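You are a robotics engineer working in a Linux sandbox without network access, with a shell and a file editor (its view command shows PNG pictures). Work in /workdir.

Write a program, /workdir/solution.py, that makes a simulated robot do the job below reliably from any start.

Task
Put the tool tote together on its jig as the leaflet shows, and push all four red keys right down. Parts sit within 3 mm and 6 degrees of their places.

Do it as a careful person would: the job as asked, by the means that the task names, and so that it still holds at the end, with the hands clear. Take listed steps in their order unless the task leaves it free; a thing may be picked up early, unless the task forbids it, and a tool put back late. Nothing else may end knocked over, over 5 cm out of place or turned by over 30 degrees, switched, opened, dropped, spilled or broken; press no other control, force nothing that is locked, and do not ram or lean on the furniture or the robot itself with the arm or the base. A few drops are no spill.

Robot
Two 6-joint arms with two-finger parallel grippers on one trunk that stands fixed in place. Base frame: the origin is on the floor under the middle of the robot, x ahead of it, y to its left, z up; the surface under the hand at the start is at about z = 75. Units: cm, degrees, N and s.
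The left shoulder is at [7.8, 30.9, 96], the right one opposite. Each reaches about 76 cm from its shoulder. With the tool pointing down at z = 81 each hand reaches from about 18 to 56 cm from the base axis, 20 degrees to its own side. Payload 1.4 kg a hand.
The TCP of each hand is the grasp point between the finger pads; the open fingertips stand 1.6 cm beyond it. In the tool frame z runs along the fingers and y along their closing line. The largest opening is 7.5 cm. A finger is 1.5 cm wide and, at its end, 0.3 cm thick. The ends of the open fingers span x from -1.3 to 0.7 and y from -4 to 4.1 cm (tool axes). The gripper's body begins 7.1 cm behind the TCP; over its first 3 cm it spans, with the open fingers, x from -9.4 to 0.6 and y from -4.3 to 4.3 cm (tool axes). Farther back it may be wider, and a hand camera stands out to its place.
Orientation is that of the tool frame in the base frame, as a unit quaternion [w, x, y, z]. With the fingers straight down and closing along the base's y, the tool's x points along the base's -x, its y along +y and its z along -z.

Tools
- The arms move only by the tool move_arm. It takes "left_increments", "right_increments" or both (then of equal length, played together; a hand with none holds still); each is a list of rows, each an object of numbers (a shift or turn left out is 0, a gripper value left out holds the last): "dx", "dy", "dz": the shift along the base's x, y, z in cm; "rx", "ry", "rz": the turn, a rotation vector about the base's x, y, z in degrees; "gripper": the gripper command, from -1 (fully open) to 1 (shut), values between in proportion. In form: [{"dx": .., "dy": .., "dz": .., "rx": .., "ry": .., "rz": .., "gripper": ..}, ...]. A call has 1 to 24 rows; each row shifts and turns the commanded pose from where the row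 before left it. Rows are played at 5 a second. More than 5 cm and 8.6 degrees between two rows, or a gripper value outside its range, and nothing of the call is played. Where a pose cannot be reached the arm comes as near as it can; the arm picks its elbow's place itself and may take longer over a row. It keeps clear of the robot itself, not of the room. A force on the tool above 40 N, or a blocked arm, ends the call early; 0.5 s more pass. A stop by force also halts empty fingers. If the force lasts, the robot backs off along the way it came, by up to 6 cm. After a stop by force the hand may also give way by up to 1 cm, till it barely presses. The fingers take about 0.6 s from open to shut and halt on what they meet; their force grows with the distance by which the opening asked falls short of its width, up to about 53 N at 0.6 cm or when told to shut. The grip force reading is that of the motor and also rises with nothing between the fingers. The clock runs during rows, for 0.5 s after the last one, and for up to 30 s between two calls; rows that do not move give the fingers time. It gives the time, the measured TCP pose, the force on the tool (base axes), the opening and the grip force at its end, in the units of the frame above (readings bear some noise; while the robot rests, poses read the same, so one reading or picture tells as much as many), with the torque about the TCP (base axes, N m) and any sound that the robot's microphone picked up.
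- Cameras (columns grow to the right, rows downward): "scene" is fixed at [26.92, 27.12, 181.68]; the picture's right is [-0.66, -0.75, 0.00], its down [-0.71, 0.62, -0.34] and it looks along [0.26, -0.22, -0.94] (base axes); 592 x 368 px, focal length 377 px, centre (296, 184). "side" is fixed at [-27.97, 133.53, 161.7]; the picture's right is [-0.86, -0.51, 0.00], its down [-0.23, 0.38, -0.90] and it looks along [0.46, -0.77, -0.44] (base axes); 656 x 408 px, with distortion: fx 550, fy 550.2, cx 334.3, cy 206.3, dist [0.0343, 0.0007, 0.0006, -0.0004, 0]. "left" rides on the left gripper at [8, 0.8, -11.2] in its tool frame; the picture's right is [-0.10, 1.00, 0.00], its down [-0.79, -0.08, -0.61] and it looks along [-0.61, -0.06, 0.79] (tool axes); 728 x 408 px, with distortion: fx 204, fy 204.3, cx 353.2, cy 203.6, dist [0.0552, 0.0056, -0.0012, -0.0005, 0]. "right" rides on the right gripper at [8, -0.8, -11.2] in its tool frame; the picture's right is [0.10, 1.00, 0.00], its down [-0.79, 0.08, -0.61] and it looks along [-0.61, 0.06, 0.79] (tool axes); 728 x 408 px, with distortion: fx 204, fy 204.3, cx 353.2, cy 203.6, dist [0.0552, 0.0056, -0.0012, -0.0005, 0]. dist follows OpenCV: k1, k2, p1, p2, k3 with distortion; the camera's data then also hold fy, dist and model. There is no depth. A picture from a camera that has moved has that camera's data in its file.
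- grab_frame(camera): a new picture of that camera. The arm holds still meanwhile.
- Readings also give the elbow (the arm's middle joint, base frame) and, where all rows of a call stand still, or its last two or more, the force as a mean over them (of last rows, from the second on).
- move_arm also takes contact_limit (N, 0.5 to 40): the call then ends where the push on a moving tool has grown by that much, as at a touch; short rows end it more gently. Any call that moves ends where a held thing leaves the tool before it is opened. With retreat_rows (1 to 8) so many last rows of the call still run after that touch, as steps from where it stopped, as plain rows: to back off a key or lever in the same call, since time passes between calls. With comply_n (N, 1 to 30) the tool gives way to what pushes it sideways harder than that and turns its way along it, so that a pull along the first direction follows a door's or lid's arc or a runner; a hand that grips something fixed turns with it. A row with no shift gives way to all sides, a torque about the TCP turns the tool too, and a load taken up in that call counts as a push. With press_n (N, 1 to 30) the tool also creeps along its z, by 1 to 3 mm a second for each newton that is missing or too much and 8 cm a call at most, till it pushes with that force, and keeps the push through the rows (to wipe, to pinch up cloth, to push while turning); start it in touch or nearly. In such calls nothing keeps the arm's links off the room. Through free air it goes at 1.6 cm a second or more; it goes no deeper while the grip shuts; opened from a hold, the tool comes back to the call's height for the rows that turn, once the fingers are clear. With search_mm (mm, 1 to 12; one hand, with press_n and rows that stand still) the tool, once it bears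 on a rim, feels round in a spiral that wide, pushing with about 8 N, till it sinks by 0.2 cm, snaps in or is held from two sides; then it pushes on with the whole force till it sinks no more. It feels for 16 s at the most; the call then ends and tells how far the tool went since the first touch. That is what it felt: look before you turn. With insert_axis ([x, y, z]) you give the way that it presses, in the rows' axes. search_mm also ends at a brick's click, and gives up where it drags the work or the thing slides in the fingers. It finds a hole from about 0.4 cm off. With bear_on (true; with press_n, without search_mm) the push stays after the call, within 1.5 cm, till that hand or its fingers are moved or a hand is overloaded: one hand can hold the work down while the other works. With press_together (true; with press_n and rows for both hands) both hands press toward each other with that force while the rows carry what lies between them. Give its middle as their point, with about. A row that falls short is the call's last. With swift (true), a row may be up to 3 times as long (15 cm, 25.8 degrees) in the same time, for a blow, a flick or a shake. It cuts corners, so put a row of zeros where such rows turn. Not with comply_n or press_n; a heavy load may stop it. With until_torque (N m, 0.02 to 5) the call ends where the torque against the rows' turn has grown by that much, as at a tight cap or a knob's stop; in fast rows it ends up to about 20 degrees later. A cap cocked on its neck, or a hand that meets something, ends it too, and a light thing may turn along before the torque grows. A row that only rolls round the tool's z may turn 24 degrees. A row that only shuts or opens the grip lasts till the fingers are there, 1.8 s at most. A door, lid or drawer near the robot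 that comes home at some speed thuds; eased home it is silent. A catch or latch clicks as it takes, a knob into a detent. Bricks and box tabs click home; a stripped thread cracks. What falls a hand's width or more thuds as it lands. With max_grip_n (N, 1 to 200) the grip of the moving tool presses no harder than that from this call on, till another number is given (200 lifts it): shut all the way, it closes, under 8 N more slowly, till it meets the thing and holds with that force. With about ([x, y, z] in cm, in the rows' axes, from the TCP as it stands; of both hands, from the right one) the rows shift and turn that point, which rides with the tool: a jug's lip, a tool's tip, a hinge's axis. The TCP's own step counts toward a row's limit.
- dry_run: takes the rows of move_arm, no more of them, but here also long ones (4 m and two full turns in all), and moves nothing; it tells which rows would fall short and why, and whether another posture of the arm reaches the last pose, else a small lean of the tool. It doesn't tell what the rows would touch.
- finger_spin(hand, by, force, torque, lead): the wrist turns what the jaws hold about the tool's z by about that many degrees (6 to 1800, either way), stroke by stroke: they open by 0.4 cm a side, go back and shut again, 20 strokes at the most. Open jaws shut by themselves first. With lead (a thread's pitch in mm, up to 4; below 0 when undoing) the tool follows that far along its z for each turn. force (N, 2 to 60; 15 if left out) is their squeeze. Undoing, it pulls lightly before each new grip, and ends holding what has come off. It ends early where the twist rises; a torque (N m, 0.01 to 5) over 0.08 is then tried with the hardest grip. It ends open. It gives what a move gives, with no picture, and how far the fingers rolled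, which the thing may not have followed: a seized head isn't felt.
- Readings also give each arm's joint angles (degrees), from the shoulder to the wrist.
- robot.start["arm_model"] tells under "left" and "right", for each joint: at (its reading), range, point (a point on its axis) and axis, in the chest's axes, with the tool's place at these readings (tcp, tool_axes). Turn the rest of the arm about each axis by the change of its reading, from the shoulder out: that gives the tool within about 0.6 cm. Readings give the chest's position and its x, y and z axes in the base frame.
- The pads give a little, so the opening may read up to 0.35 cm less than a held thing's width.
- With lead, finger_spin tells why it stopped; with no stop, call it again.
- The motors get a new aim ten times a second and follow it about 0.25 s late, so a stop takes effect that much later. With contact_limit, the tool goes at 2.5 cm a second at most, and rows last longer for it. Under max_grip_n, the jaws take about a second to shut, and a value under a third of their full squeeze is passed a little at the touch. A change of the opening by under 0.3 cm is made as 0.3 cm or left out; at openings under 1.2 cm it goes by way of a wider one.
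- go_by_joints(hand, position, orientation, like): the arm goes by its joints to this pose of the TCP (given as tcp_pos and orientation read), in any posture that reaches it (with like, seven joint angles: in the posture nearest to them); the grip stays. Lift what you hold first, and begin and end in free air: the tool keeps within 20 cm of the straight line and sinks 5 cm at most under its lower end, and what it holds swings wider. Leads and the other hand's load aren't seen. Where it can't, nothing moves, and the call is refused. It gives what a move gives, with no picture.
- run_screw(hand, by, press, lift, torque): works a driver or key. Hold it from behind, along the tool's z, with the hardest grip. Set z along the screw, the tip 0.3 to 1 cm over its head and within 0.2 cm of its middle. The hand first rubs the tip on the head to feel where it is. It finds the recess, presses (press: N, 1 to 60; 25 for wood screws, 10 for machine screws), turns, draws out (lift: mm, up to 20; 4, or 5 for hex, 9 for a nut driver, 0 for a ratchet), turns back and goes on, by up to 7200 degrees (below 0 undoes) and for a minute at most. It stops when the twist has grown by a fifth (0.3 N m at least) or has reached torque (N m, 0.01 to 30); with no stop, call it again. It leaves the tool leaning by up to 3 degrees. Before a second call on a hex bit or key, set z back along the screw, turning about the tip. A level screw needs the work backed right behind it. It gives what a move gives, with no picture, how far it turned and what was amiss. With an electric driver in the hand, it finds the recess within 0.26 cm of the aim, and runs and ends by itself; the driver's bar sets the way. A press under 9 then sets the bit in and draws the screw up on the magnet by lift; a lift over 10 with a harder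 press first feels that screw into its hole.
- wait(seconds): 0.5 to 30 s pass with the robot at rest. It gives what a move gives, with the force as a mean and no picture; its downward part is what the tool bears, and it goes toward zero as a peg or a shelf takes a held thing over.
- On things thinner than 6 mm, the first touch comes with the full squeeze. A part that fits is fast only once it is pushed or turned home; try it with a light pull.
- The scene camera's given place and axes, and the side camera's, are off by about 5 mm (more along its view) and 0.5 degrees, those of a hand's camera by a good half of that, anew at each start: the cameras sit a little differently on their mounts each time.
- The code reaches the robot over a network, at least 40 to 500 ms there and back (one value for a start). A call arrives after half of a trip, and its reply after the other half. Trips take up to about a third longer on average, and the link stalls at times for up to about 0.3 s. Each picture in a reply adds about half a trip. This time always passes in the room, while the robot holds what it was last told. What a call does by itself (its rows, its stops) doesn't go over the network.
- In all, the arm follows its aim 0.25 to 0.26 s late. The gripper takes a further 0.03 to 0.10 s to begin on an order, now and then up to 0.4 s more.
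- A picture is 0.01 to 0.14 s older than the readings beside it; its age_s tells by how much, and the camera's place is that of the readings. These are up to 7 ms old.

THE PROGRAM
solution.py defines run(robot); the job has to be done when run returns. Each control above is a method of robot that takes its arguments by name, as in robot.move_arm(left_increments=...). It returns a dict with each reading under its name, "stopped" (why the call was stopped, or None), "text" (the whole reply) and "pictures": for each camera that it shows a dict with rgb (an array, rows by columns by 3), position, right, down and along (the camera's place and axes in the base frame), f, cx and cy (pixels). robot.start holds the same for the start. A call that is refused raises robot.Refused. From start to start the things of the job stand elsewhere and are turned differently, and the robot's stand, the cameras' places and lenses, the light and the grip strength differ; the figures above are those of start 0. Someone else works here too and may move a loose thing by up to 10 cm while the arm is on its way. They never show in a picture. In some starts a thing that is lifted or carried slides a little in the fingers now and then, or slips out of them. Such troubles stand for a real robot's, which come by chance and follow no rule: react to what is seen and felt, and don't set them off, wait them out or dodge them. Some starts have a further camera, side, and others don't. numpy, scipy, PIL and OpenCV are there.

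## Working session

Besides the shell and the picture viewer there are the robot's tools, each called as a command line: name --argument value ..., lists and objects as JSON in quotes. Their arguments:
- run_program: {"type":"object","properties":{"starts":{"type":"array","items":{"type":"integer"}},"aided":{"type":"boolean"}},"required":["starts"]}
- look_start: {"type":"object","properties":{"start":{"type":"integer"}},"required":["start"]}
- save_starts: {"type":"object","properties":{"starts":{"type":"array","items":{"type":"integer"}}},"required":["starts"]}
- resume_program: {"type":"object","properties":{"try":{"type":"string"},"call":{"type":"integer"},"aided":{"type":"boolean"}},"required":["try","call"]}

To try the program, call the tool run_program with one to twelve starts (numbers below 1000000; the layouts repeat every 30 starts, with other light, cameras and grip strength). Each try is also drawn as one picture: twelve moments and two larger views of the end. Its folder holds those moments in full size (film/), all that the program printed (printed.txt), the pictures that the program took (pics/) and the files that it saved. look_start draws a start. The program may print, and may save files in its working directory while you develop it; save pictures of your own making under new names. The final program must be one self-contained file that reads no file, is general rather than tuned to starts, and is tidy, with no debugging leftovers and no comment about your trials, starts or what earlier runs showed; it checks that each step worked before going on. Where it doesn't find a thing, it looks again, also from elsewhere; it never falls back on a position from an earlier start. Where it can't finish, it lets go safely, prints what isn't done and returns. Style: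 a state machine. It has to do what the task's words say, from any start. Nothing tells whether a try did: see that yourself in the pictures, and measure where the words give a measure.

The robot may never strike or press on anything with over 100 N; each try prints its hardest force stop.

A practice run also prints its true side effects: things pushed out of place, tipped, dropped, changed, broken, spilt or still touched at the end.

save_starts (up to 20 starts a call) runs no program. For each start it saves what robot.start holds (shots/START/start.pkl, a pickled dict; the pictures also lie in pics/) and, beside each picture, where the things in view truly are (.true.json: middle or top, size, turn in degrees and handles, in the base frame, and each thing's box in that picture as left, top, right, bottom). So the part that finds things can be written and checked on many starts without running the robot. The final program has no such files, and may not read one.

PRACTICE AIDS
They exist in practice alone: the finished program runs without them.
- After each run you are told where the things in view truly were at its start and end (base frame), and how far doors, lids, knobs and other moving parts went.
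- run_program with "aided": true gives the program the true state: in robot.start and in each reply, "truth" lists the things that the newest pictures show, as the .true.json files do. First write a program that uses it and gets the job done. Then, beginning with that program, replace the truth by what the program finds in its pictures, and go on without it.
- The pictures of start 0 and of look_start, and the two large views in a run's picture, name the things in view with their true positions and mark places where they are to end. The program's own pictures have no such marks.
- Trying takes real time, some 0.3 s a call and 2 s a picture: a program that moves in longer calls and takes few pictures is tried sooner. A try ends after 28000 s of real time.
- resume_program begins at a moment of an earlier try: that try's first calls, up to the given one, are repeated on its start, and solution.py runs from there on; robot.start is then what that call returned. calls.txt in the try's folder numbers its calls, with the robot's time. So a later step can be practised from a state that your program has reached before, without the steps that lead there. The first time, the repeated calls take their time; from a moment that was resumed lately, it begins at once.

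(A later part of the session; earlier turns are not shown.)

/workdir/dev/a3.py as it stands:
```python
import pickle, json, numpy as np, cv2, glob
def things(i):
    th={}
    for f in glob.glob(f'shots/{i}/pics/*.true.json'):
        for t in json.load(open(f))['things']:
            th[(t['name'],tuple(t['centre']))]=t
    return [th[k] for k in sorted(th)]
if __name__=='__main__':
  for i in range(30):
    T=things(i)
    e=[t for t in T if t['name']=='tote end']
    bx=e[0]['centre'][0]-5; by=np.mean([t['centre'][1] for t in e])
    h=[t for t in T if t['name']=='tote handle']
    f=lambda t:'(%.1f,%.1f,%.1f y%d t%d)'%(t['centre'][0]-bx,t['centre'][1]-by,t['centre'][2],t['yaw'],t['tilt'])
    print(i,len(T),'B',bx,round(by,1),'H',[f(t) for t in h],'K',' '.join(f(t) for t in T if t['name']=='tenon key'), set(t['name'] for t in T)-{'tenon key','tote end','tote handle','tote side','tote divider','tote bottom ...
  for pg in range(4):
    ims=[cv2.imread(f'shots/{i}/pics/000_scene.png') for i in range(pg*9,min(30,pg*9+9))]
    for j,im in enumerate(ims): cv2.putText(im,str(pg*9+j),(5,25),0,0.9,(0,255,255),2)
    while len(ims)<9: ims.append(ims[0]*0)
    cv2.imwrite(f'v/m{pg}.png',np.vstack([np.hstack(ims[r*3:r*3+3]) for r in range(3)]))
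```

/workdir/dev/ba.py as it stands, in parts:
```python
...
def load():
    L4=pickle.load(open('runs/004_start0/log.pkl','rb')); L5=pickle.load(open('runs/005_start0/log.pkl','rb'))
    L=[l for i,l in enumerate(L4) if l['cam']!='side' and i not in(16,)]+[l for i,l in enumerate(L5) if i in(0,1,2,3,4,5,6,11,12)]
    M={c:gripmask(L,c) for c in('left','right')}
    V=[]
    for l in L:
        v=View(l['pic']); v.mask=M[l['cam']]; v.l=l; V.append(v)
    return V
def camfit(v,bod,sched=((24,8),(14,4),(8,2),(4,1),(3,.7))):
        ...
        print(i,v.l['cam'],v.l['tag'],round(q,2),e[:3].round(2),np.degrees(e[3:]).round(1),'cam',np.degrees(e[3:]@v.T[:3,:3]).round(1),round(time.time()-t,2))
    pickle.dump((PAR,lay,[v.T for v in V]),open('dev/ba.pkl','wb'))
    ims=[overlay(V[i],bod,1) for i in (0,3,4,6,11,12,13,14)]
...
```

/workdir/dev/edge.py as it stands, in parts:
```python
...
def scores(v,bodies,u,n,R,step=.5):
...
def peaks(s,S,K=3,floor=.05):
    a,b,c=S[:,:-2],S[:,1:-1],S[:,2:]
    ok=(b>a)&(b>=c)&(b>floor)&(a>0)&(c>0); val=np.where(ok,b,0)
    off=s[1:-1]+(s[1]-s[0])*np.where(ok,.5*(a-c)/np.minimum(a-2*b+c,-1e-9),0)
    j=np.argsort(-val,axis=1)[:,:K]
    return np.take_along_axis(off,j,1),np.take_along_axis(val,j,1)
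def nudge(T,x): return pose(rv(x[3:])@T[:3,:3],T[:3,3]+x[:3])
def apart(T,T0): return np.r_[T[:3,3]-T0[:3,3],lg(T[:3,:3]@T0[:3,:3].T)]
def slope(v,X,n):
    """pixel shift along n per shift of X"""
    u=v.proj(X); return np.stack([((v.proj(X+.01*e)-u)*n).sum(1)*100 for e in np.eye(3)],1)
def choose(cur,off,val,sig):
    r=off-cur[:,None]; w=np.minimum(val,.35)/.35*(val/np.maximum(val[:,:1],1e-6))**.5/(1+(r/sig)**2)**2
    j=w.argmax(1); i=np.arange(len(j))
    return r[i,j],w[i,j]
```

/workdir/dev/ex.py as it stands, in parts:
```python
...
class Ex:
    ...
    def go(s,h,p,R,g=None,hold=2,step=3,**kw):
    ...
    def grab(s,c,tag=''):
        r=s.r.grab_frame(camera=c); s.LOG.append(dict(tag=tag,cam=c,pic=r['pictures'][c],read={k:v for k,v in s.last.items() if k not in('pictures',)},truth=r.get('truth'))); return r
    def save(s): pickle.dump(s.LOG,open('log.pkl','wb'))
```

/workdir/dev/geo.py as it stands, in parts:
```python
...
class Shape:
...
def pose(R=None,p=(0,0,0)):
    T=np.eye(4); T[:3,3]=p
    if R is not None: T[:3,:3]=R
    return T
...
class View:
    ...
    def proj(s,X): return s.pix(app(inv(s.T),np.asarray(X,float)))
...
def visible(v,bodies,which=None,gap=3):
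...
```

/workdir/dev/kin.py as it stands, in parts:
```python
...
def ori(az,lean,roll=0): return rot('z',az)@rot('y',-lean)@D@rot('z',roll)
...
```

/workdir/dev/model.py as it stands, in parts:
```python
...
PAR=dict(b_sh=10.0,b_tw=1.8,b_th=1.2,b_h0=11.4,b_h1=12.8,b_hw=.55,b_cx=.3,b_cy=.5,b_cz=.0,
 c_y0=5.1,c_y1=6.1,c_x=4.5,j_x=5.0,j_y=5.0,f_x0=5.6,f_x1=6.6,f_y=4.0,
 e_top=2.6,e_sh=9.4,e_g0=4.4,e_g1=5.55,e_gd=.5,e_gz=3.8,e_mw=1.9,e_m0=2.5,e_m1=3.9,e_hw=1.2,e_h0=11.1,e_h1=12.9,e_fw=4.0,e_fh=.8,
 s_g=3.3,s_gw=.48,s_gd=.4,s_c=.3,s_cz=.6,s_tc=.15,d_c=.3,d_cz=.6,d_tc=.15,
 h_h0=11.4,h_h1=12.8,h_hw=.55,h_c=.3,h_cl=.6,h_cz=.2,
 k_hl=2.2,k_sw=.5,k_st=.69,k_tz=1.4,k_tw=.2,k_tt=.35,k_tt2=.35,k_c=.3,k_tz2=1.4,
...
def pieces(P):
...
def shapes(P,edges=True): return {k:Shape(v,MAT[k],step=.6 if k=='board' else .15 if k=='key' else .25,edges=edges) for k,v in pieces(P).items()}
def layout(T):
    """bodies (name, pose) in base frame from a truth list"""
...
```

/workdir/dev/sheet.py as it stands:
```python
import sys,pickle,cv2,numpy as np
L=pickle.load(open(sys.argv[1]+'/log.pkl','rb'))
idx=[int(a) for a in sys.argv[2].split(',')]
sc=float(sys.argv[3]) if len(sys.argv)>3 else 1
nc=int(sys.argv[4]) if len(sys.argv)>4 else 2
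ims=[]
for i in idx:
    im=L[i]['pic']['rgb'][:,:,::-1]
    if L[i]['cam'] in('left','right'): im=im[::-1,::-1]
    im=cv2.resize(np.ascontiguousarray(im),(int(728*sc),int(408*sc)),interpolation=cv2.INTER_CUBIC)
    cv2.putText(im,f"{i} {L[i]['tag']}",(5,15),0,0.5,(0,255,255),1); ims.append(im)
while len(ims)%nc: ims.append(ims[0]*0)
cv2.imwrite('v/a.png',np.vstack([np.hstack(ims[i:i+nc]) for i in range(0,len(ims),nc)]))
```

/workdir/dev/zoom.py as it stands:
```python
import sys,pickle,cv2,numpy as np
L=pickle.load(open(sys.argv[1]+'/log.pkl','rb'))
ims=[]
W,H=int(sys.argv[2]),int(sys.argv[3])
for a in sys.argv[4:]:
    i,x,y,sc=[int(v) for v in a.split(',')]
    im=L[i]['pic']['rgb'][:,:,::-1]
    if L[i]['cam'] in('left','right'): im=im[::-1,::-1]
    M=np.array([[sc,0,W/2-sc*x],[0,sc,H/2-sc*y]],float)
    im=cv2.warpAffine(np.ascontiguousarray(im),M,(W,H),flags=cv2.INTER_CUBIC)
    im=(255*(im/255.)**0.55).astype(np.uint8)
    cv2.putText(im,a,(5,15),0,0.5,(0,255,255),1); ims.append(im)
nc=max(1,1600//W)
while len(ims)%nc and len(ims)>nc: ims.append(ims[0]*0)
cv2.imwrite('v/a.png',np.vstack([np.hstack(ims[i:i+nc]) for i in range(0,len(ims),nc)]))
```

View /workdir/v/a.png

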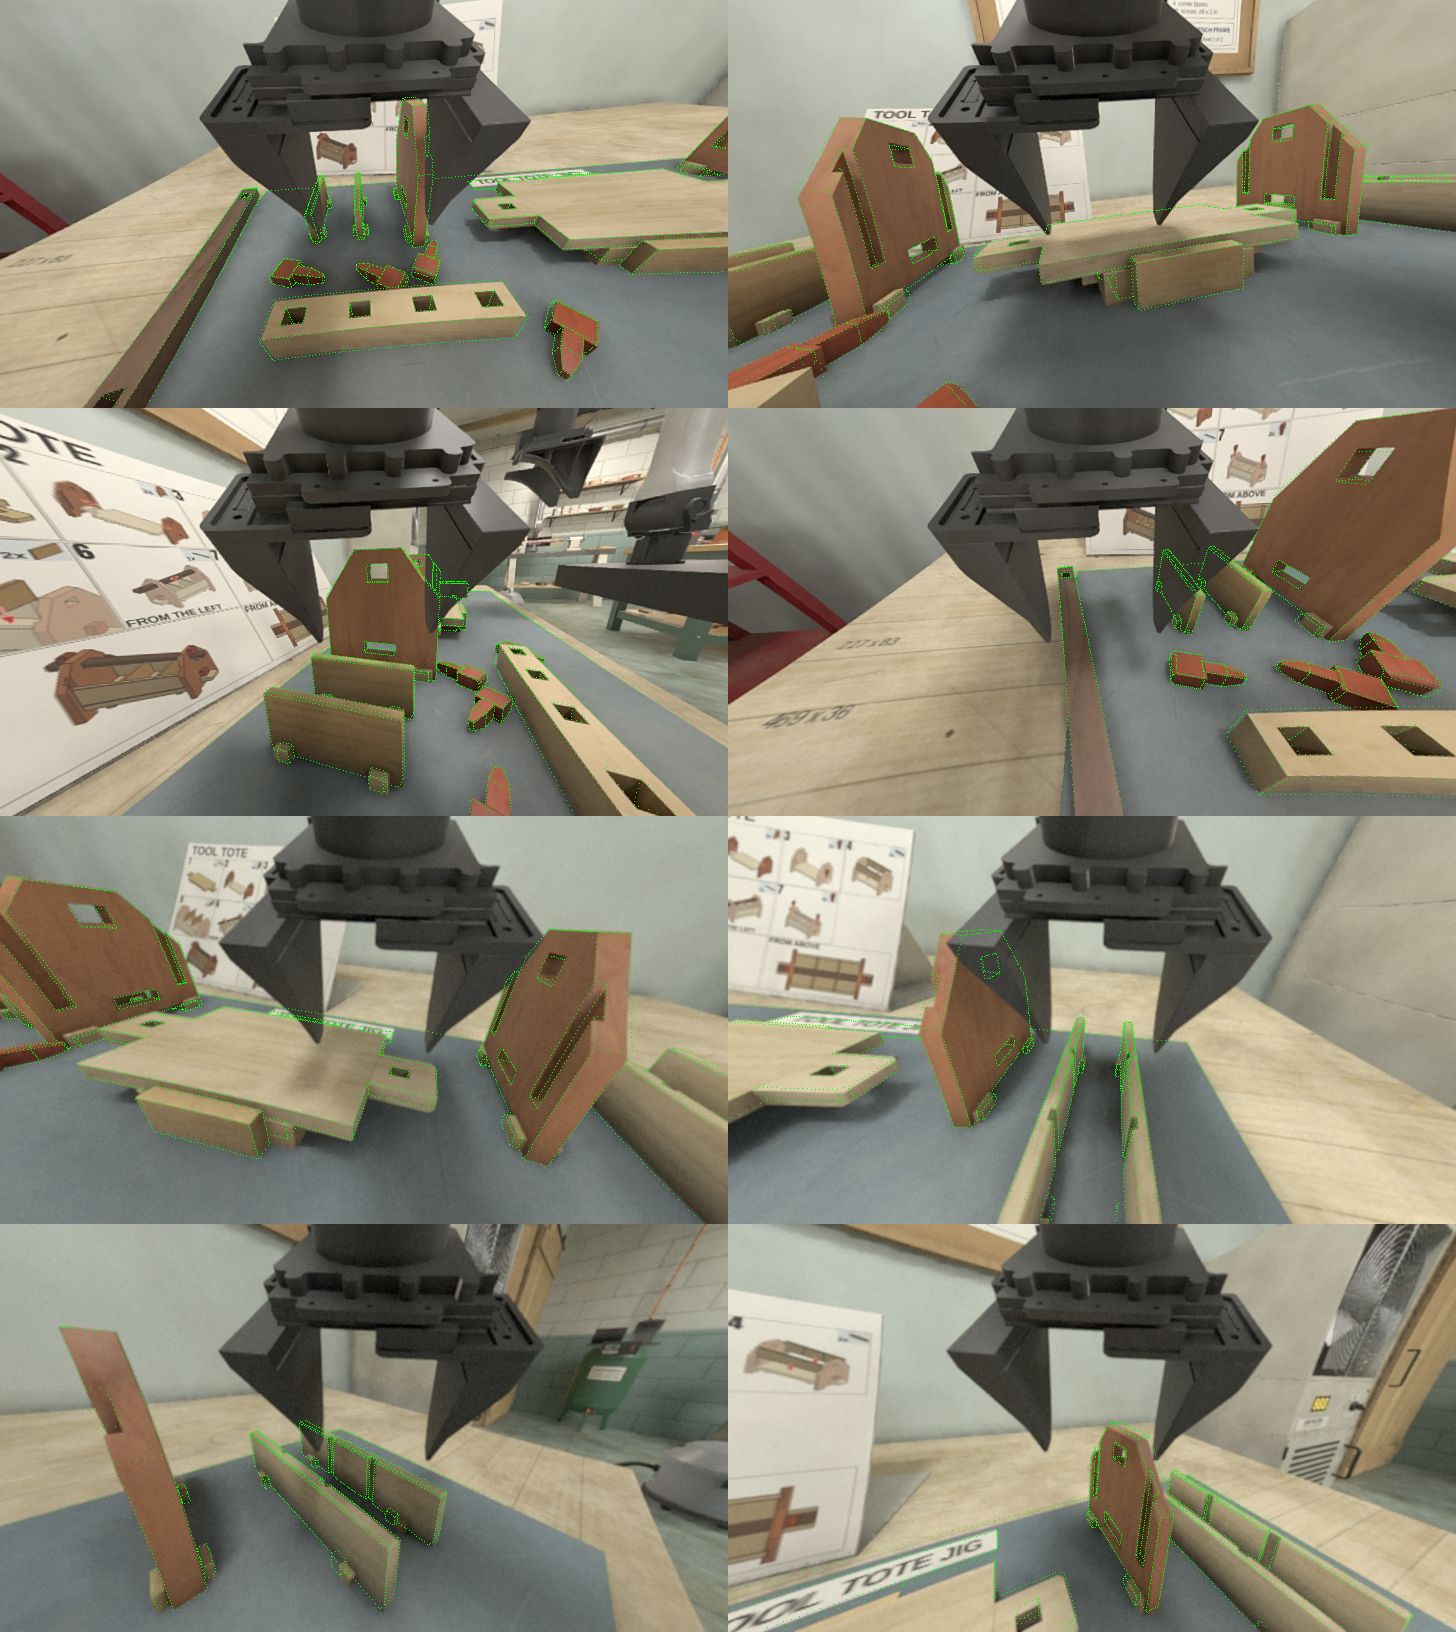

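```bash
cd /workdir; cat > dev/ba2.py <<'E'
import sys; sys.path.insert(0,'dev')
from ba import *
import scipy.sparse as sp
V=load(); P0,lay,Ts=pickle.load(open('dev/ba.pkl','rb'))
P=dict(PAR); P.update({k:v for k,v in P0.items() if k in P})
for a in sys.argv[2:]:
    k,x=a.split('='); P[k]=float(x)
for v,T in zip(V,Ts): v.T=T
lay0=layout(things(0)); names=list(P); FIX={'b_cz'}
def sens(P,S):
    out={n:{} for n in S}
    for j,k in enumerate(names):
        if k in FIX: continue
        Q=dict(P); Q[k]+=1e-3; pc=pieces(Q)
        for n,sh in S.items():
            pl=Shape(pc[n],'',edges=False).pl
            if pl.shape!=sh.pl.shape or np.abs(pl-sh.pl).max()>.1: print('topology',k,n); continue
            if np.abs(pl-sh.pl).max()<1e-9: continue
            a=pl[sh.I[:,0],sh.I[:,1]]; b=pl[sh.I[:,0],sh.I[:,2]]
            A=np.stack([a[:,:3],b[:,:3],sh.T],1); y=np.c_[a[:,3],b[:,3],(sh.T*sh.P).sum(1)]
            out[n][j]=(np.linalg.solve(A,y[...,None])[...,0]-sh.P)/1e-3
    return out
dc={'left':np.zeros(3),'right':np.zeros(3)}
c0=[(v.c.copy(),v.f.copy()) for v in V]
for R,sig in eval(sys.argv[1]):
    S=shapes(P); bod=[(S[n],T) for n,T in lay]; DP=sens(P,S)
    nb,nv,npar=len(lay),len(V),len(names); N=6*nv+6*nb+npar+6
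    rows=[];O=[];Vv=[]
    for i,v in enumerate(V):
        b,k,X,u,n=visible(v,bod); s,Sc=scores(v,bod,u,n,R); off,val=peaks(s,Sc); g=slope(v,X,n)
        J=np.zeros((len(b),N),np.float32); J[:,6*i:6*i+6]=-np.c_[g,np.cross(X-v.T[:3,3],g)]
        for bi,(nm,T) in enumerate(lay):
            m=np.nonzero(b==bi)[0]
            J[m,6*nv+6*bi:6*nv+6*bi+6]=np.c_[g[m],np.cross(X[m]-T[:3,3],g[m])]
            for j,d in DP[nm].items(): J[m,6*nv+6*nb+j]=((d[k[m]]@T[:3,:3].T)*g[m]).sum(1)
        c=N-6+3*(v.l['cam']=='right'); J[:,c:c+2]=n; J[:,c+2]=((u-v.c)*n).sum(1)/204
        rows.append(sp.csr_matrix(J)); O.append(off); Vv.append(val)
    J=sp.vstack(rows).tocsr().astype(float); off=np.vstack(O); val=np.vstack(Vv)
    sd=np.r_[np.tile([1,1,1,.1,.1,.1],nv),np.concatenate([[1e-4]*6 if n in('board','jig','label') else [.02,.02,.005,.001,.001,.001] if n not in('key','handle') else [.05,.05,.02,.01,.01,.01] for n,T in lay]),[.1]*npar,[.3]*6]
    x0=np.r_[np.zeros(6*nv),np.concatenate([apart(T,T0) for (n,T),(_,T0) in zip(lay,lay0)]),np.zeros(npar),dc['left'],dc['right']]
    x=np.zeros(N)
    for it in range(12):
        r,w=choose(J@x,off,val,sig); w=w/sig**2*.3
        H=(J.T@sp.diags(w)@J).toarray()+np.diag(1/sd**2)
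        x+=np.linalg.solve(H,J.T@(w*r)-(x+x0)/sd**2)
    for i,v in enumerate(V): v.T=nudge(v.T,x[6*i:6*i+6])
    lay=[(n,nudge(T,x[6*nv+6*i:6*nv+6*i+6])) for i,(n,T) in enumerate(lay)]
    for j,k in enumerate(names): P[k]+=x[6*nv+6*nb+j]
    dc['left']+=x[-6:-3]; dc['right']+=x[-3:]
    for v,(c,f) in zip(V,c0): d=dc[v.l['cam']]; v.c=c+d[:2]; v.f=f+d[2]
    print(R,sig,np.mean(np.abs(r[val[:,0]>0])<.5).round(3),dc)
se=np.sqrt(np.diag(np.linalg.inv(H)))[6*nv+6*nb:]
print(' '.join(f'{k}={P[k]:.2f}'+('?' if se[j]>.03 else '') for j,k in enumerate(names)))
for (n,T),(_,T0) in list(zip(lay,lay0))[3:]: e=apart(T,T0); print(n,e[:3].round(2),np.degrees(e[3:]).round(1))
pickle.dump((P,lay,[v.T for v in V]),open('dev/ba.pkl','wb'))
E
cat > dev/zo.py <<'E'
import sys; sys.path.insert(0,'dev')
from ba import *
V=load(); P,lay,Ts=pickle.load(open('dev/ba.pkl','rb')); S=shapes(P); bod=[(S[n],T) for n,T in lay]
W,H=520,400; ims=[]
for a in sys.argv[1:]:
    i,x,y,sc=[int(q) for q in a.split(',')]; v=V[i]; v.T=Ts[i]
    M=np.array([[-sc,0,W/2+sc*(727-x)],[0,-sc,H/2+sc*(407-y)]],float)
    im=cv2.warpAffine(np.ascontiguousarray((255*(v.rgb[:,:,::-1]/255.)**.6).astype(np.uint8)),M,(W,H),flags=cv2.INTER_CUBIC)
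    u=visible(v,bod,gap=2)[3]@M[:,:2].T+M[:,2]
    for p in u.round().astype(int): cv2.circle(im,tuple(map(int,p)),1,(0,255,0),-1)
    cv2.putText(im,a,(5,15),0,0.5,(0,255,255),1); ims.append(im)
while len(ims)%3: ims.append(ims[0]*0)
cv2.imwrite('v/a.png',np.vstack([np.hstack(ims[i:i+3]) for i in range(0,len(ims),3)]))
E
export OMP_NUM_THREADS=1; time python3 dev/ba2.py "[(10,4),(8,3),(6,2),(4,1.2),(3,.8),(3,.6)]" l_x0=10.8 l_x1=14 f_y=4.5; python3 dev/zo.py 3,145,260,3 3,570,170,3 3,430,270,3 19,430,330,2 22,370,320,2 23,370,320,2 24,370,320,2 6,540,270,3 21,360,370,3
```

```text
10 4 0.484 {'left': array([-0.0485004 , -0.04649161,  0.07652545]), 'right': array([ 0.06516598, -0.02485458,  0.10963293])}
8 3 0.549 {'left': array([-0.0416781 , -0.10065042,  0.03818762]), 'right': array([ 0.06474662, -0.10918941,  0.13146157])}
6 2 0.594 {'left': array([-0.04023049, -0.12610401,  0.07806751]), 'right': array([ 0.08118016, -0.20873251,  0.16382945])}
4 1.2 0.623 {'left': array([-0.09115753, -0.17597809,  0.06522109]), 'right': array([ 0.12037898, -0.31375316,  0.22009929])}
3 0.8 0.643 {'left': array([-0.12767742, -0.20656851,  0.0468282 ]), 'right': array([ 0.19597431, -0.43183284,  0.24371855])}
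3 0.6 0.644 {'left': array([-0.15270361, -0.24494557,  0.05081152]), 'right': array([ 0.18810197, -0.50095048,  0.26086103])}
b_sh=10.02 b_tw=2.03 b_th=1.36 b_h0=11.33 b_h1=12.88 b_hw=0.49 b_cx=0.24 b_cy=0.47? b_cz=0.00? c_y0=5.12? c_y1=6.09? c_x=4.50? j_x=5.16? j_y=5.33? f_x0=5.63 f_x1=6.56 f_y=3.97 e_top=2.58 e_sh=9.00 e_g0=4.50 e_g1=5.55 e_gd=0.49 e_gz=3.76 e_mw=2.07 e_m0=2.36 e_m1=3.86 e_hw=1.16 e_h0=11.37 e_h1=13.10 e_fw=3.64 e_fh=1.01 s_g=3.51 s_gw=0.40 s_gd=0.36 s_c=0.24? s_cz=0.52? s_tc=0.01 d_c=0.19? d_cz=0.48? d_tc=0.04 h_h0=11.32 h_h1=12.90 h_hw=0.53 h_c=0.26 h_cl=0.48? h_cz=0.22? k_hl=2.37 k_sw=0.51 k_st=0.66 k_tz=1.21 k_tw=0.18 k_tt=0.31 k_tt2=0.36 k_c=0.26 k_tz2=1.24? r_x=1.31 r_y=8.99 r_z=2.99 r_hx=0.57 r_hy=0.77 r_cy=26.51 r_cx=-10.02 l_x0=10.92 l_x1=14.15 l_y=10.08 l_cy=-0.01 eh_0=4.21 eh_1=6.19 eh_z=1.41 eh_t=1.22 dh_0=2.92 dh_1=4.07 dh_z=0.99 dh_t=0.94 sh_0=6.12? sh_1=6.92? sh_z=1.04? sh_t=1.06
bottom [ 0.01 -0.02  0.  ] [-0.  -0.2 -0. ]
end [0.01 0.02 0.  ] [ 0. -0.  0.]
end [ 0.   -0.03  0.  ] [-0.  -0.  -0.1]
side [-0.   -0.01  0.  ] [0. 0. 0.]
side [-0.   -0.02 -0.  ] [ 0. -0. -0.]
divider [ 0.    0.02 -0.  ] [-0. -0. -0.]
divider [ 0.01  0.02 -0.01] [-0. -0. -0.]
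handle [-0.04  0.04 -0.01] [-0.1 -0.1  0.3]
key [-0.03  0.01  0.  ] [ 0.4 -0.  -1.4]
key [0.   0.02 0.02] [-0.1 -0.2 -0.8]
key [ 0.01 -0.01 -0.01] [-0.6 -0.2  0.9]
key [ 0.01 -0.    0.02] [ 0.3 -0.2  0.9]
real	0m29.751s
user	0m29.305s
sys	0m0.382s
```

View /workdir/v/a.png

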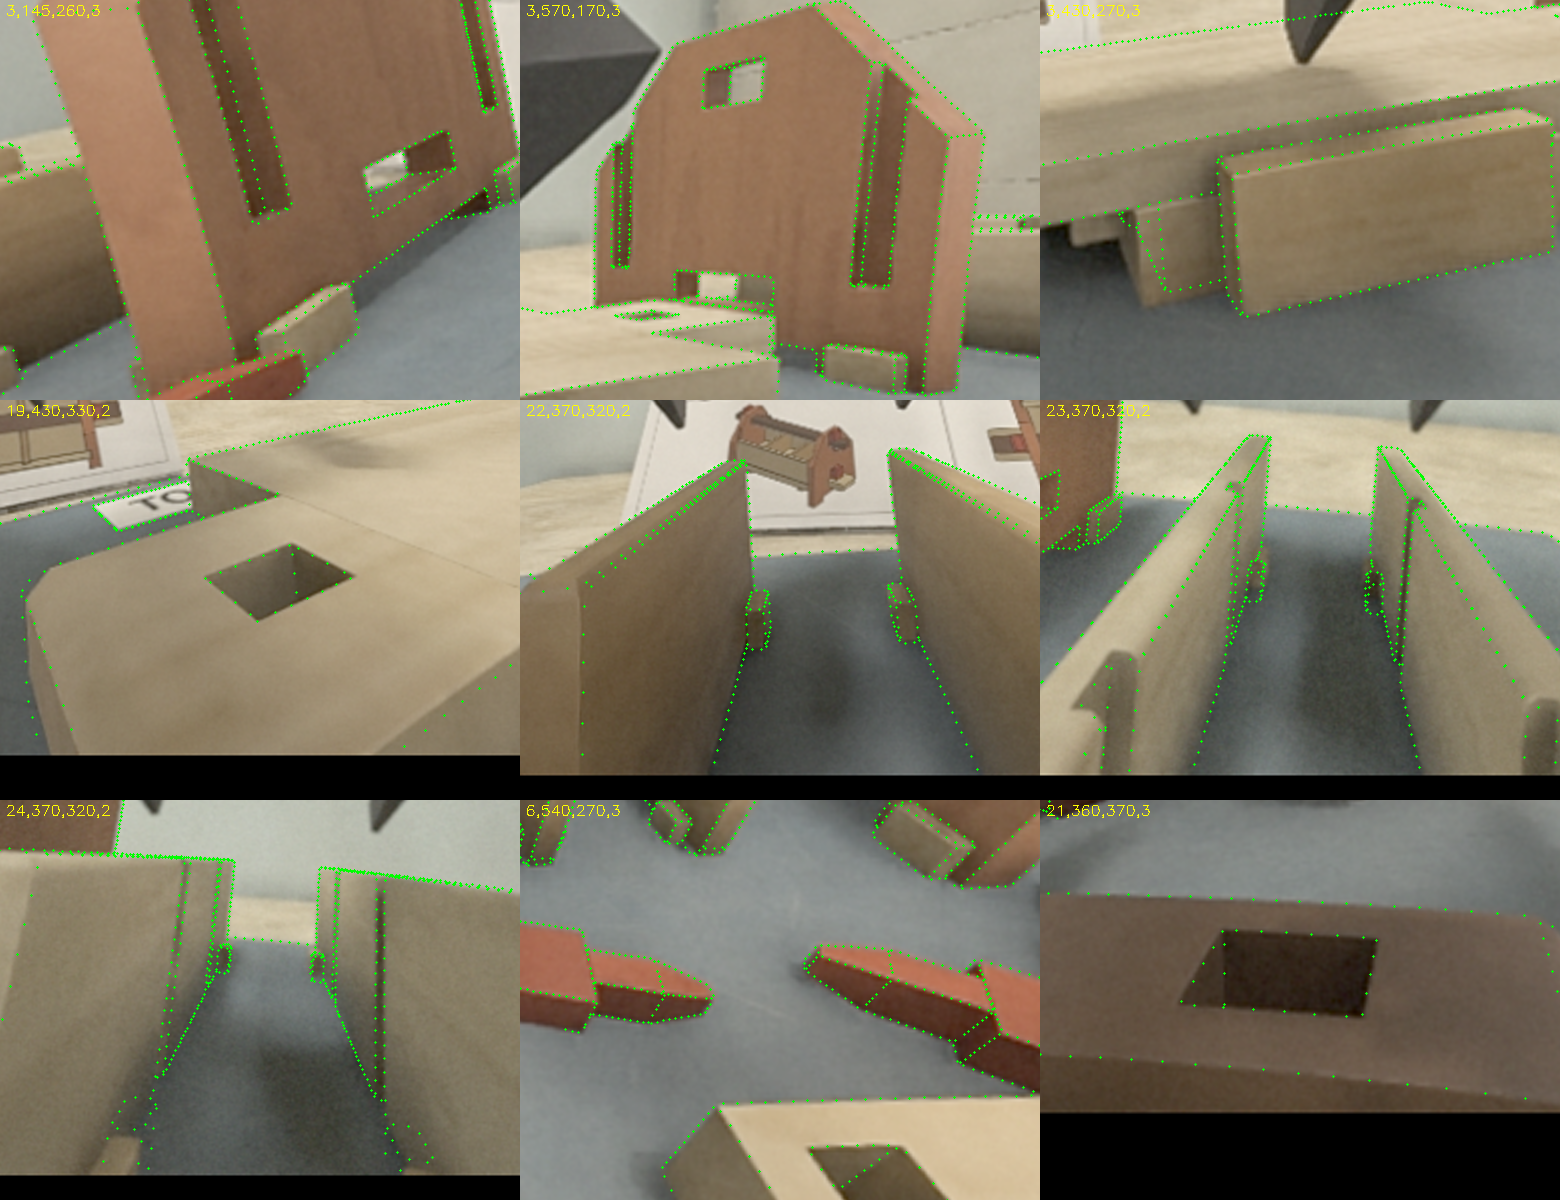

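```bash
cd /workdir; sed -i 's/    im=(255\*(im\/255.)\*\*0.55).astype(np.uint8)/    lo,hi=np.percentile(im,1),np.percentile(im,97); im=(255*np.clip((im-lo)\/(hi-lo),0,1)**0.8).astype(np.uint8)/' dev/zoom.py; python3 dev/zoom.py runs/005_start0 520 400 6,270,340,3 6,550,340,3 12,210,325,2 12,570,335,2 2,120,285,2 0,400,240,5; cp v/a.png v/b.png; python3 dev/zoom.py runs/004_start0 520 400 28,385,350,4 28,425,290,5 8,350,335,3 10,380,300,4 6,270,255,5 32,465,265,5; python3 -c "
import cv2,numpy as np; cv2.imwrite('v/a.png',np.vstack([cv2.imread('v/b.png'),cv2.imread('v/a.png')]))"
```

```text
(no output)
```

View /workdir/v/a.png

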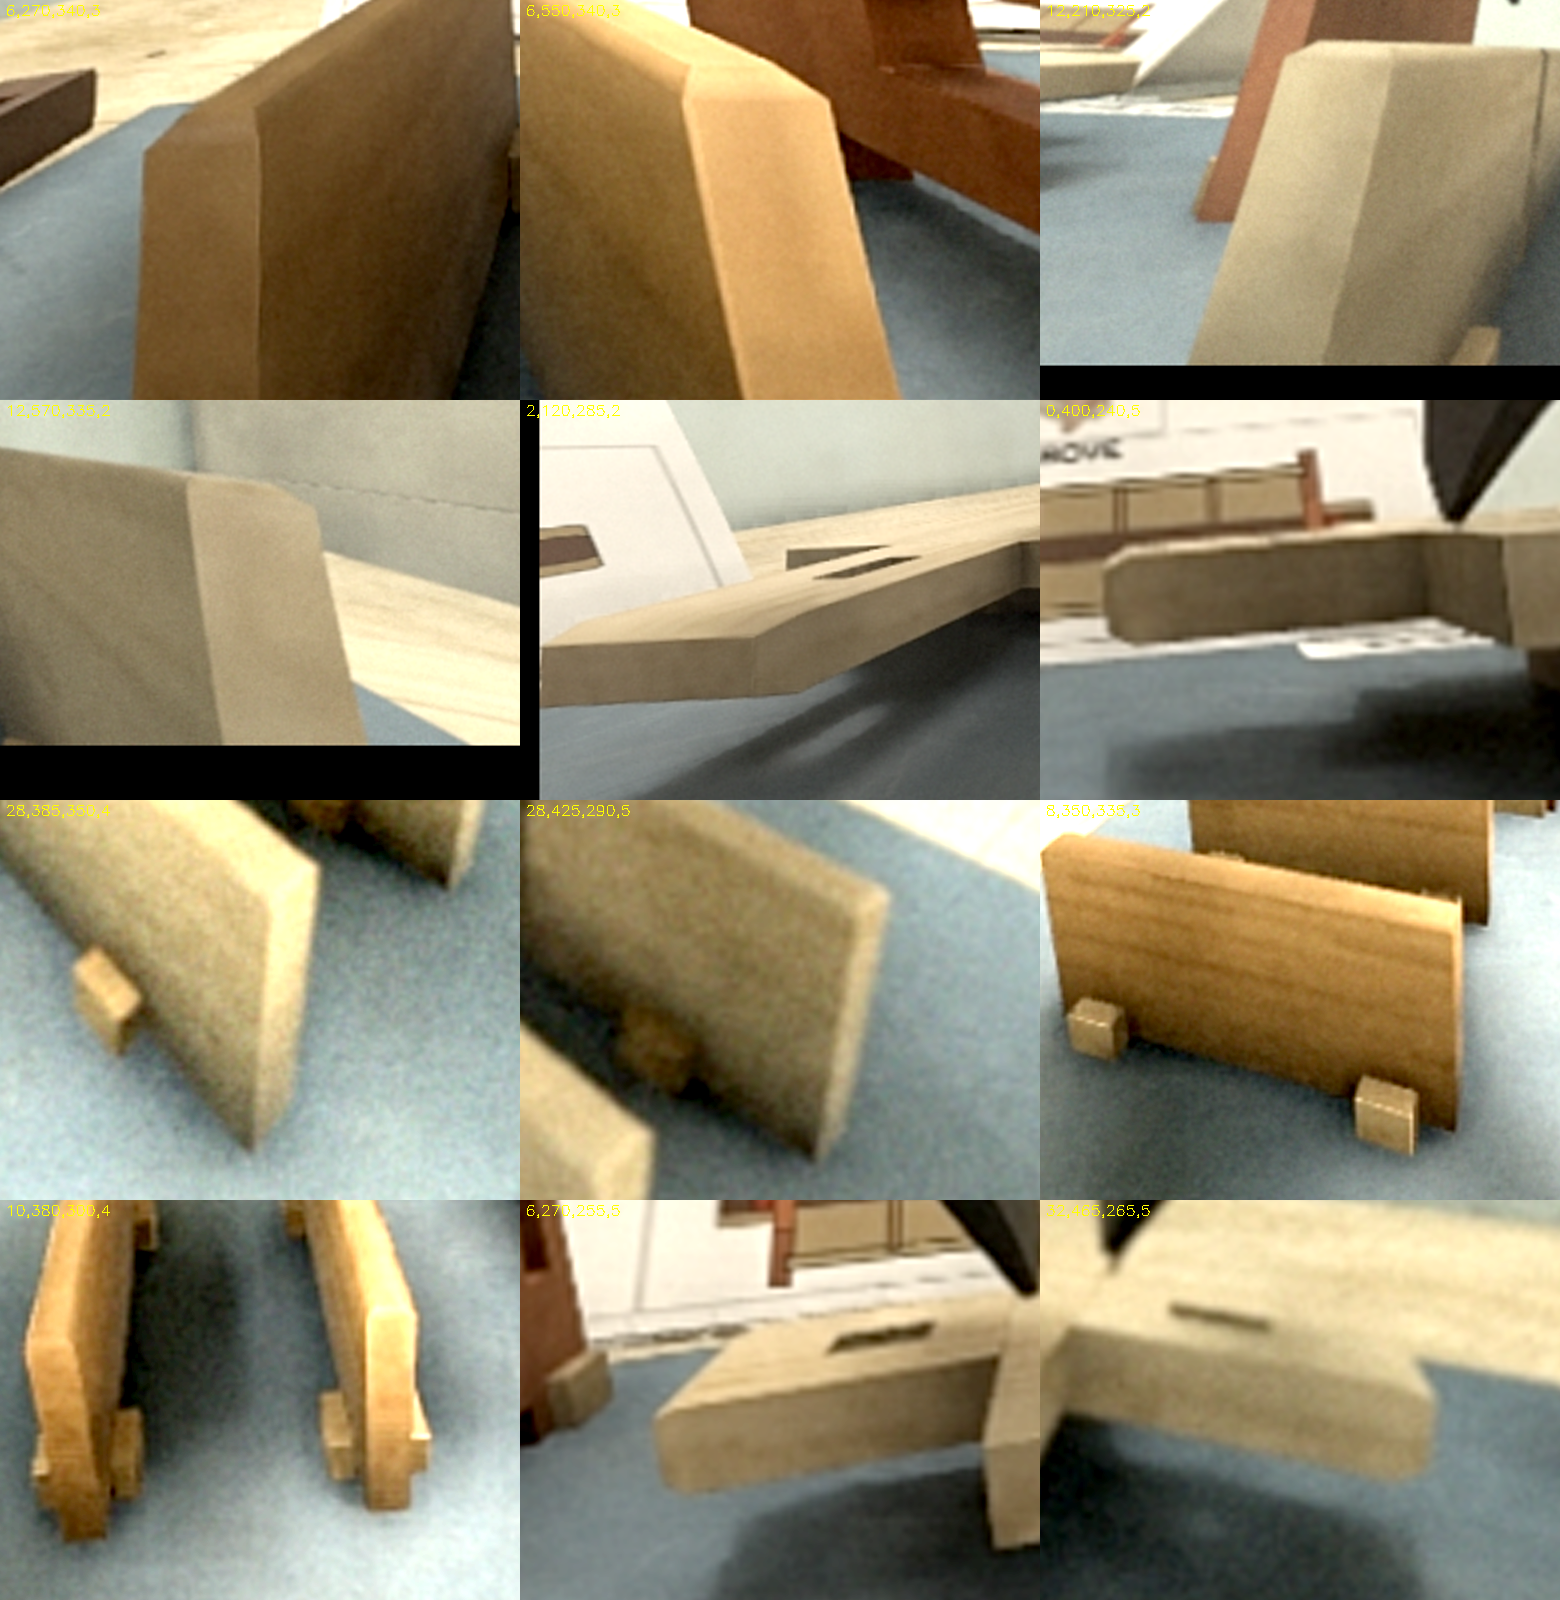

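```bash
cd /workdir; cat > solution.py <<'E'
import sys; sys.path.insert(0,'/workdir/dev')
from ex import *
def run(robot):
    e=Ex(robot)
    def both(tag): e.grab('right',tag); e.grab('left',tag)
    e.go('right',[42,-12,94],ori(0,15))
    R=ori(-90,40); e.go('left',[42,6,99],R); both('side open')
    e.go('right',[42,-12,94],ori(0,15),g=1,hold=5); both('side shut')
    e.go('right',[42,-12,94],ori(0,15),g=0,hold=5); both('half')
    e.go('left',[34,2,100],ori(-60,50)); both('half oblique')
    e.go('left',[36,12,102],ori(-90,55)); both('half far')
    e.go('right',[42,-10,98],ori(90,0),g=-1,hold=5); both('front open')
    e.go('right',[42,-10,98],ori(90,0),g=0.6,hold=5); both('front 1.5')
    e.go('right',[40,-10,98],ori(60,60),g=0.6,hold=5); both('below 1.5')
    e.go('left',[38,10,100],ori(-90,50))
    e.go('right',[42,-4,98],ori(0,30),g=0.6,hold=5); both('side 1.5')
    e.save()
E
```

```text
(no output)
```

run_program --starts '[0]'

```text
start 0: the program ran to its end; ended at 32 s after 29 calls; force stops 0; side effects: none; picture: runs/006_start0/film.png
truly, at the start (base frame, cm): tote end middle [56.5, -29.2, 83.4], turned -90.0 degrees; tote handle middle [50.5, 38.5, 76.9], turned -172.0 degrees; tote end middle [56.5, 15.2, 83.4], turned 90.0 degrees; tenon key middle [46.9, 28.2, 76.8], turned -107.0 degrees; tote side middle [51.5, -37.0, 78.6], turned 0.0 degrees; tenon key middle [45.8, 20.2, 76.8], turned 57.0 degrees; tote side middle [51.5, -43.0, 78.6], turned 180.0 degrees; tenon key middle [47.5, 14.7, 76.8], turned -30.0 degrees; tote divider middle [56.5, 22.0, 78.5], turned 0.0 degrees; tenon key middle [39.6, 7.3, 76.8], turned 135.0 degrees; tote divider middle [56.5, 27.5, 78.5], turned 0.0 degrees; tote bottom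 middle [51.5, -7.0, 78.7], turned -90.0 degrees; tool tote jig board middle [49.0, -7.0, 77.2], turned -90.0 degrees
truly, at the end (base frame, cm): tote end middle [56.5, -29.2, 83.4], turned -90.0 degrees; tote handle middle [50.5, 38.5, 76.9], turned -172.0 degrees; tote end middle [56.5, 15.2, 83.4], turned 90.0 degrees; tenon key middle [46.9, 28.2, 76.8], turned -107.0 degrees; tote side middle [51.5, -37.0, 78.6], turned 0.0 degrees; tenon key middle [45.8, 20.2, 76.8], turned 57.0 degrees; tote side middle [51.5, -43.0, 78.6], turned 180.0 degrees; tenon key middle [47.5, 14.7, 76.8], turned -30.0 degrees; tote divider middle [56.5, 22.0, 78.5], turned 0.0 degrees; tenon key middle [39.6, 7.3, 76.8], turned 135.0 degrees; tote divider middle [56.5, 27.5, 78.5], turned 0.0 degrees; tote bottom middle [51.5, -7.0, 78.7], turned -90.0 degrees; tool tote jig board middle [49.0, -7.0, 77.2], turned -90.0 degrees
```

```bash
cd /workdir; python3 dev/sheet.py runs/006_start0 1,3,7,9,11,13,15,17,12 0.8 3;  python3 -c "
import cv2,numpy as np; im=cv2.imread('v/a.png'); cv2.imwrite('v/a.png',(255*(im/255.)**.6).astype(np.uint8))"
```

```text
(no output)
```

View /workdir/v/a.png

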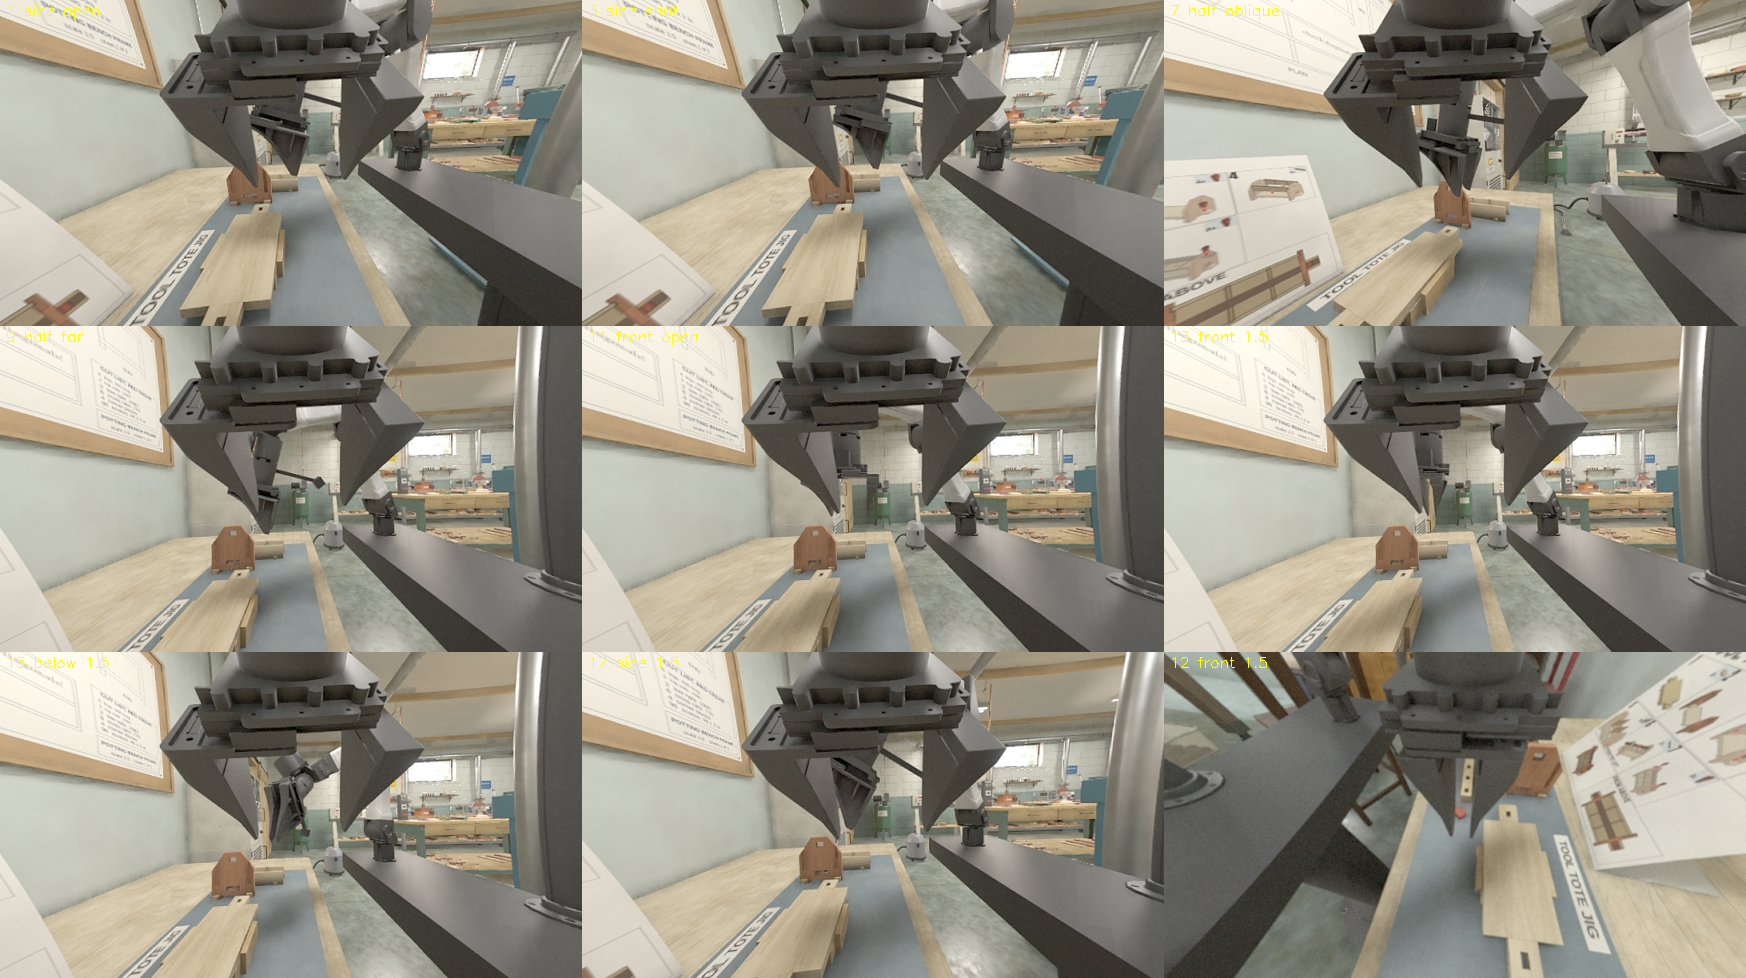

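```bash
cd /workdir; cat > solution.py <<'E'
import sys; sys.path.insert(0,'/workdir/dev')
from ex import *
def run(robot):
    e=Ex(robot)
    def both(tag): e.grab('right',tag); e.grab('left',tag)
    def cam(c,az,lean,**k):
        R=ori(az,lean); e.go('left',np.array(c)-R@np.array([8,0.8,-11.2]),R,**k)
    e.go('right',[44,-10,94],ori(0,15),g=0.6)
    cam([46,25,102],-50,45,g=1)
    cam([47,8,101],-48,45); both('side')
    cam([46,5,97],-45,50); both('side close')
    cam([47,8,101],-48,45)
    e.go('right',[44,-10,94],ori(0,15),g=-1,hold=5); both('side open')
    e.go('right',[44,-6,94],ori(80,15),g=0.6,hold=5); both('front')
    e.go('right',[44,-6,94],ori(80,15),g=-1,hold=5); both('front open')
    e.go('right',[44,-12,94],ori(0,15),g=0.6,hold=5)
    e.go('right',[44,-12,94],ori(-80,0),g=0.6,hold=5); both('back')
    e.save()
E
```

```text
(no output)
```

run_program --starts '[0]'

```text
start 0: the program ran to its end; ended at 24 s after 22 calls; force stops 0; side effects: none; picture: runs/007_start0/film.png
truly, at the start (base frame, cm): tote end middle [56.5, -29.2, 83.4], turned -90.0 degrees; tote handle middle [50.5, 38.5, 76.9], turned -172.0 degrees; tote end middle [56.5, 15.2, 83.4], turned 90.0 degrees; tenon key middle [46.9, 28.2, 76.8], turned -107.0 degrees; tote side middle [51.5, -37.0, 78.6], turned 0.0 degrees; tenon key middle [45.8, 20.2, 76.8], turned 57.0 degrees; tote side middle [51.5, -43.0, 78.6], turned 180.0 degrees; tenon key middle [47.5, 14.7, 76.8], turned -30.0 degrees; tote divider middle [56.5, 22.0, 78.5], turned 0.0 degrees; tenon key middle [39.6, 7.3, 76.8], turned 135.0 degrees; tote divider middle [56.5, 27.5, 78.5], turned 0.0 degrees; tote bottom middle [51.5, -7.0, 78.7], turned -90.0 degrees; tool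 tote jig board middle [49.0, -7.0, 77.2], turned -90.0 degrees
truly, at the end (base frame, cm): tote end middle [56.5, -29.2, 83.4], turned -90.0 degrees; tote handle middle [50.5, 38.5, 76.9], turned -172.0 degrees; tote end middle [56.5, 15.2, 83.4], turned 90.0 degrees; tenon key middle [46.9, 28.2, 76.8], turned -107.0 degrees; tote side middle [51.5, -37.0, 78.6], turned 0.0 degrees; tenon key middle [45.8, 20.2, 76.8], turned 57.0 degrees; tote side middle [51.5, -43.0, 78.6], turned 180.0 degrees; tenon key middle [47.5, 14.7, 76.8], turned -30.0 degrees; tote divider middle [56.5, 22.0, 78.5], turned 0.0 degrees; tenon key middle [39.6, 7.3, 76.8], turned 135.0 degrees; tote divider middle [56.5, 27.5, 78.5], turned 0.0 degrees; tote bottom middle [51.5, -7.0, 78.7], turned -90.0 degrees; tool tote jig board middle [49.0, -7.0, 77.2], turned -90.0 degrees; tool tote leaflet middle [80.9, 15.7, 88.3], turned -96.0 degrees
```

```bash
cd /workdir; cat > dev/grip.py <<'E'
import sys; sys.path.insert(0,'dev')
from ba import *
L=pickle.load(open('runs/007_start0/log.pkl','rb'))
P,lay,_=pickle.load(open('dev/ba.pkl','rb')); S=shapes(P); bod=[(S[n],T) for n,T in lay]
ims=[]; out=[]
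for i,(ax,off) in zip(range(0,12,2),[(0,2),(0,2),(0,4.5),(1,-2),(1,-2),(1,0)]):
    vr,vl=View(L[i]['pic']),View(L[i+1]['pic'])
    for v in (vr,vl):
        v.mask=cv2.dilate((cv2.blur(v.rgb.max(2),(3,3))<55).astype(np.float32),np.ones((3,3))); print(camfit(v,bod),np.degrees(apart(v.T,v.read)[3:]).round(1))
    rd=L[i]['read']; tool=vr.T@inv(vr.read)@pose(q2R(rd['right_orientation']),rd['right_tcp_pos'])
    out.append((vl.T,tool,rd['right_width'])); print(rd['right_width'],app(inv(tool),vl.T[:3,3]).round(1))
    sc=20; a,b=np.meshgrid(np.arange(-13*sc,13*sc)/sc,np.arange(-27*sc,4*sc)/sc)
    X=np.stack([a,a*0+off,b],-1) if ax==0 else np.stack([a*0+off,a,b],-1)
    u=vl.proj(app(tool,X)).astype(np.float32); im=cv2.remap(vl.rgb[:,:,::-1].copy(),u[...,0],u[...,1],cv2.INTER_CUBIC)
    im=(255*np.clip(im/170.,0,1)**.6).astype(np.uint8)
    for x in range(-12,13,2):
        for z in range(-26,4,2): cv2.circle(im,((x+13)*sc,(z+27)*sc),3 if x==0 and z==0 else 1,(0,0,255) if x==0 or z==0 else (0,255,255),-1)
    ims.append(im)
pickle.dump(out,open('dev/grip.pkl','wb'))
cv2.imwrite('v/a.png',np.vstack([np.hstack(ims[:3]),np.hstack(ims[3:])]))
E
python3 dev/grip.py
```

```text
0.8938271604938272 [-1.3 -1.1 -1.2]
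0.906030855539972 [1.8 2.1 1.8]
1.55 [-4.2 19.2 -6.4]
0.9093113482056256 [-1.3 -1.2 -1.1]
0.9153846153846154 [1.7 2.1 1.8]
1.55 [-2.  16.6 -2. ]
0.8919047619047619 [-1.3 -1.1 -1.1]
0.9177679882525698 [1.8 2.1 1.8]
7.51 [-4.  19.2 -6.4]
0.9011799410029498 [-1.4 -1.2 -1.2]
0.9222065063649222 [1.8 2.1 1.8]
1.55 [-5.  19.  -6.3]
0.8978658536585366 [-1.4 -1.1 -1.2]
0.919047619047619 [1.9 2.1 1.8]
7.44 [-5.  19.  -6.4]
0.9138972809667674 [-2.  -1.6 -0.2]
0.8983286908077994 [1.8 2.  1.8]
1.52 [ 23.1  -1.7 -12.6]
```

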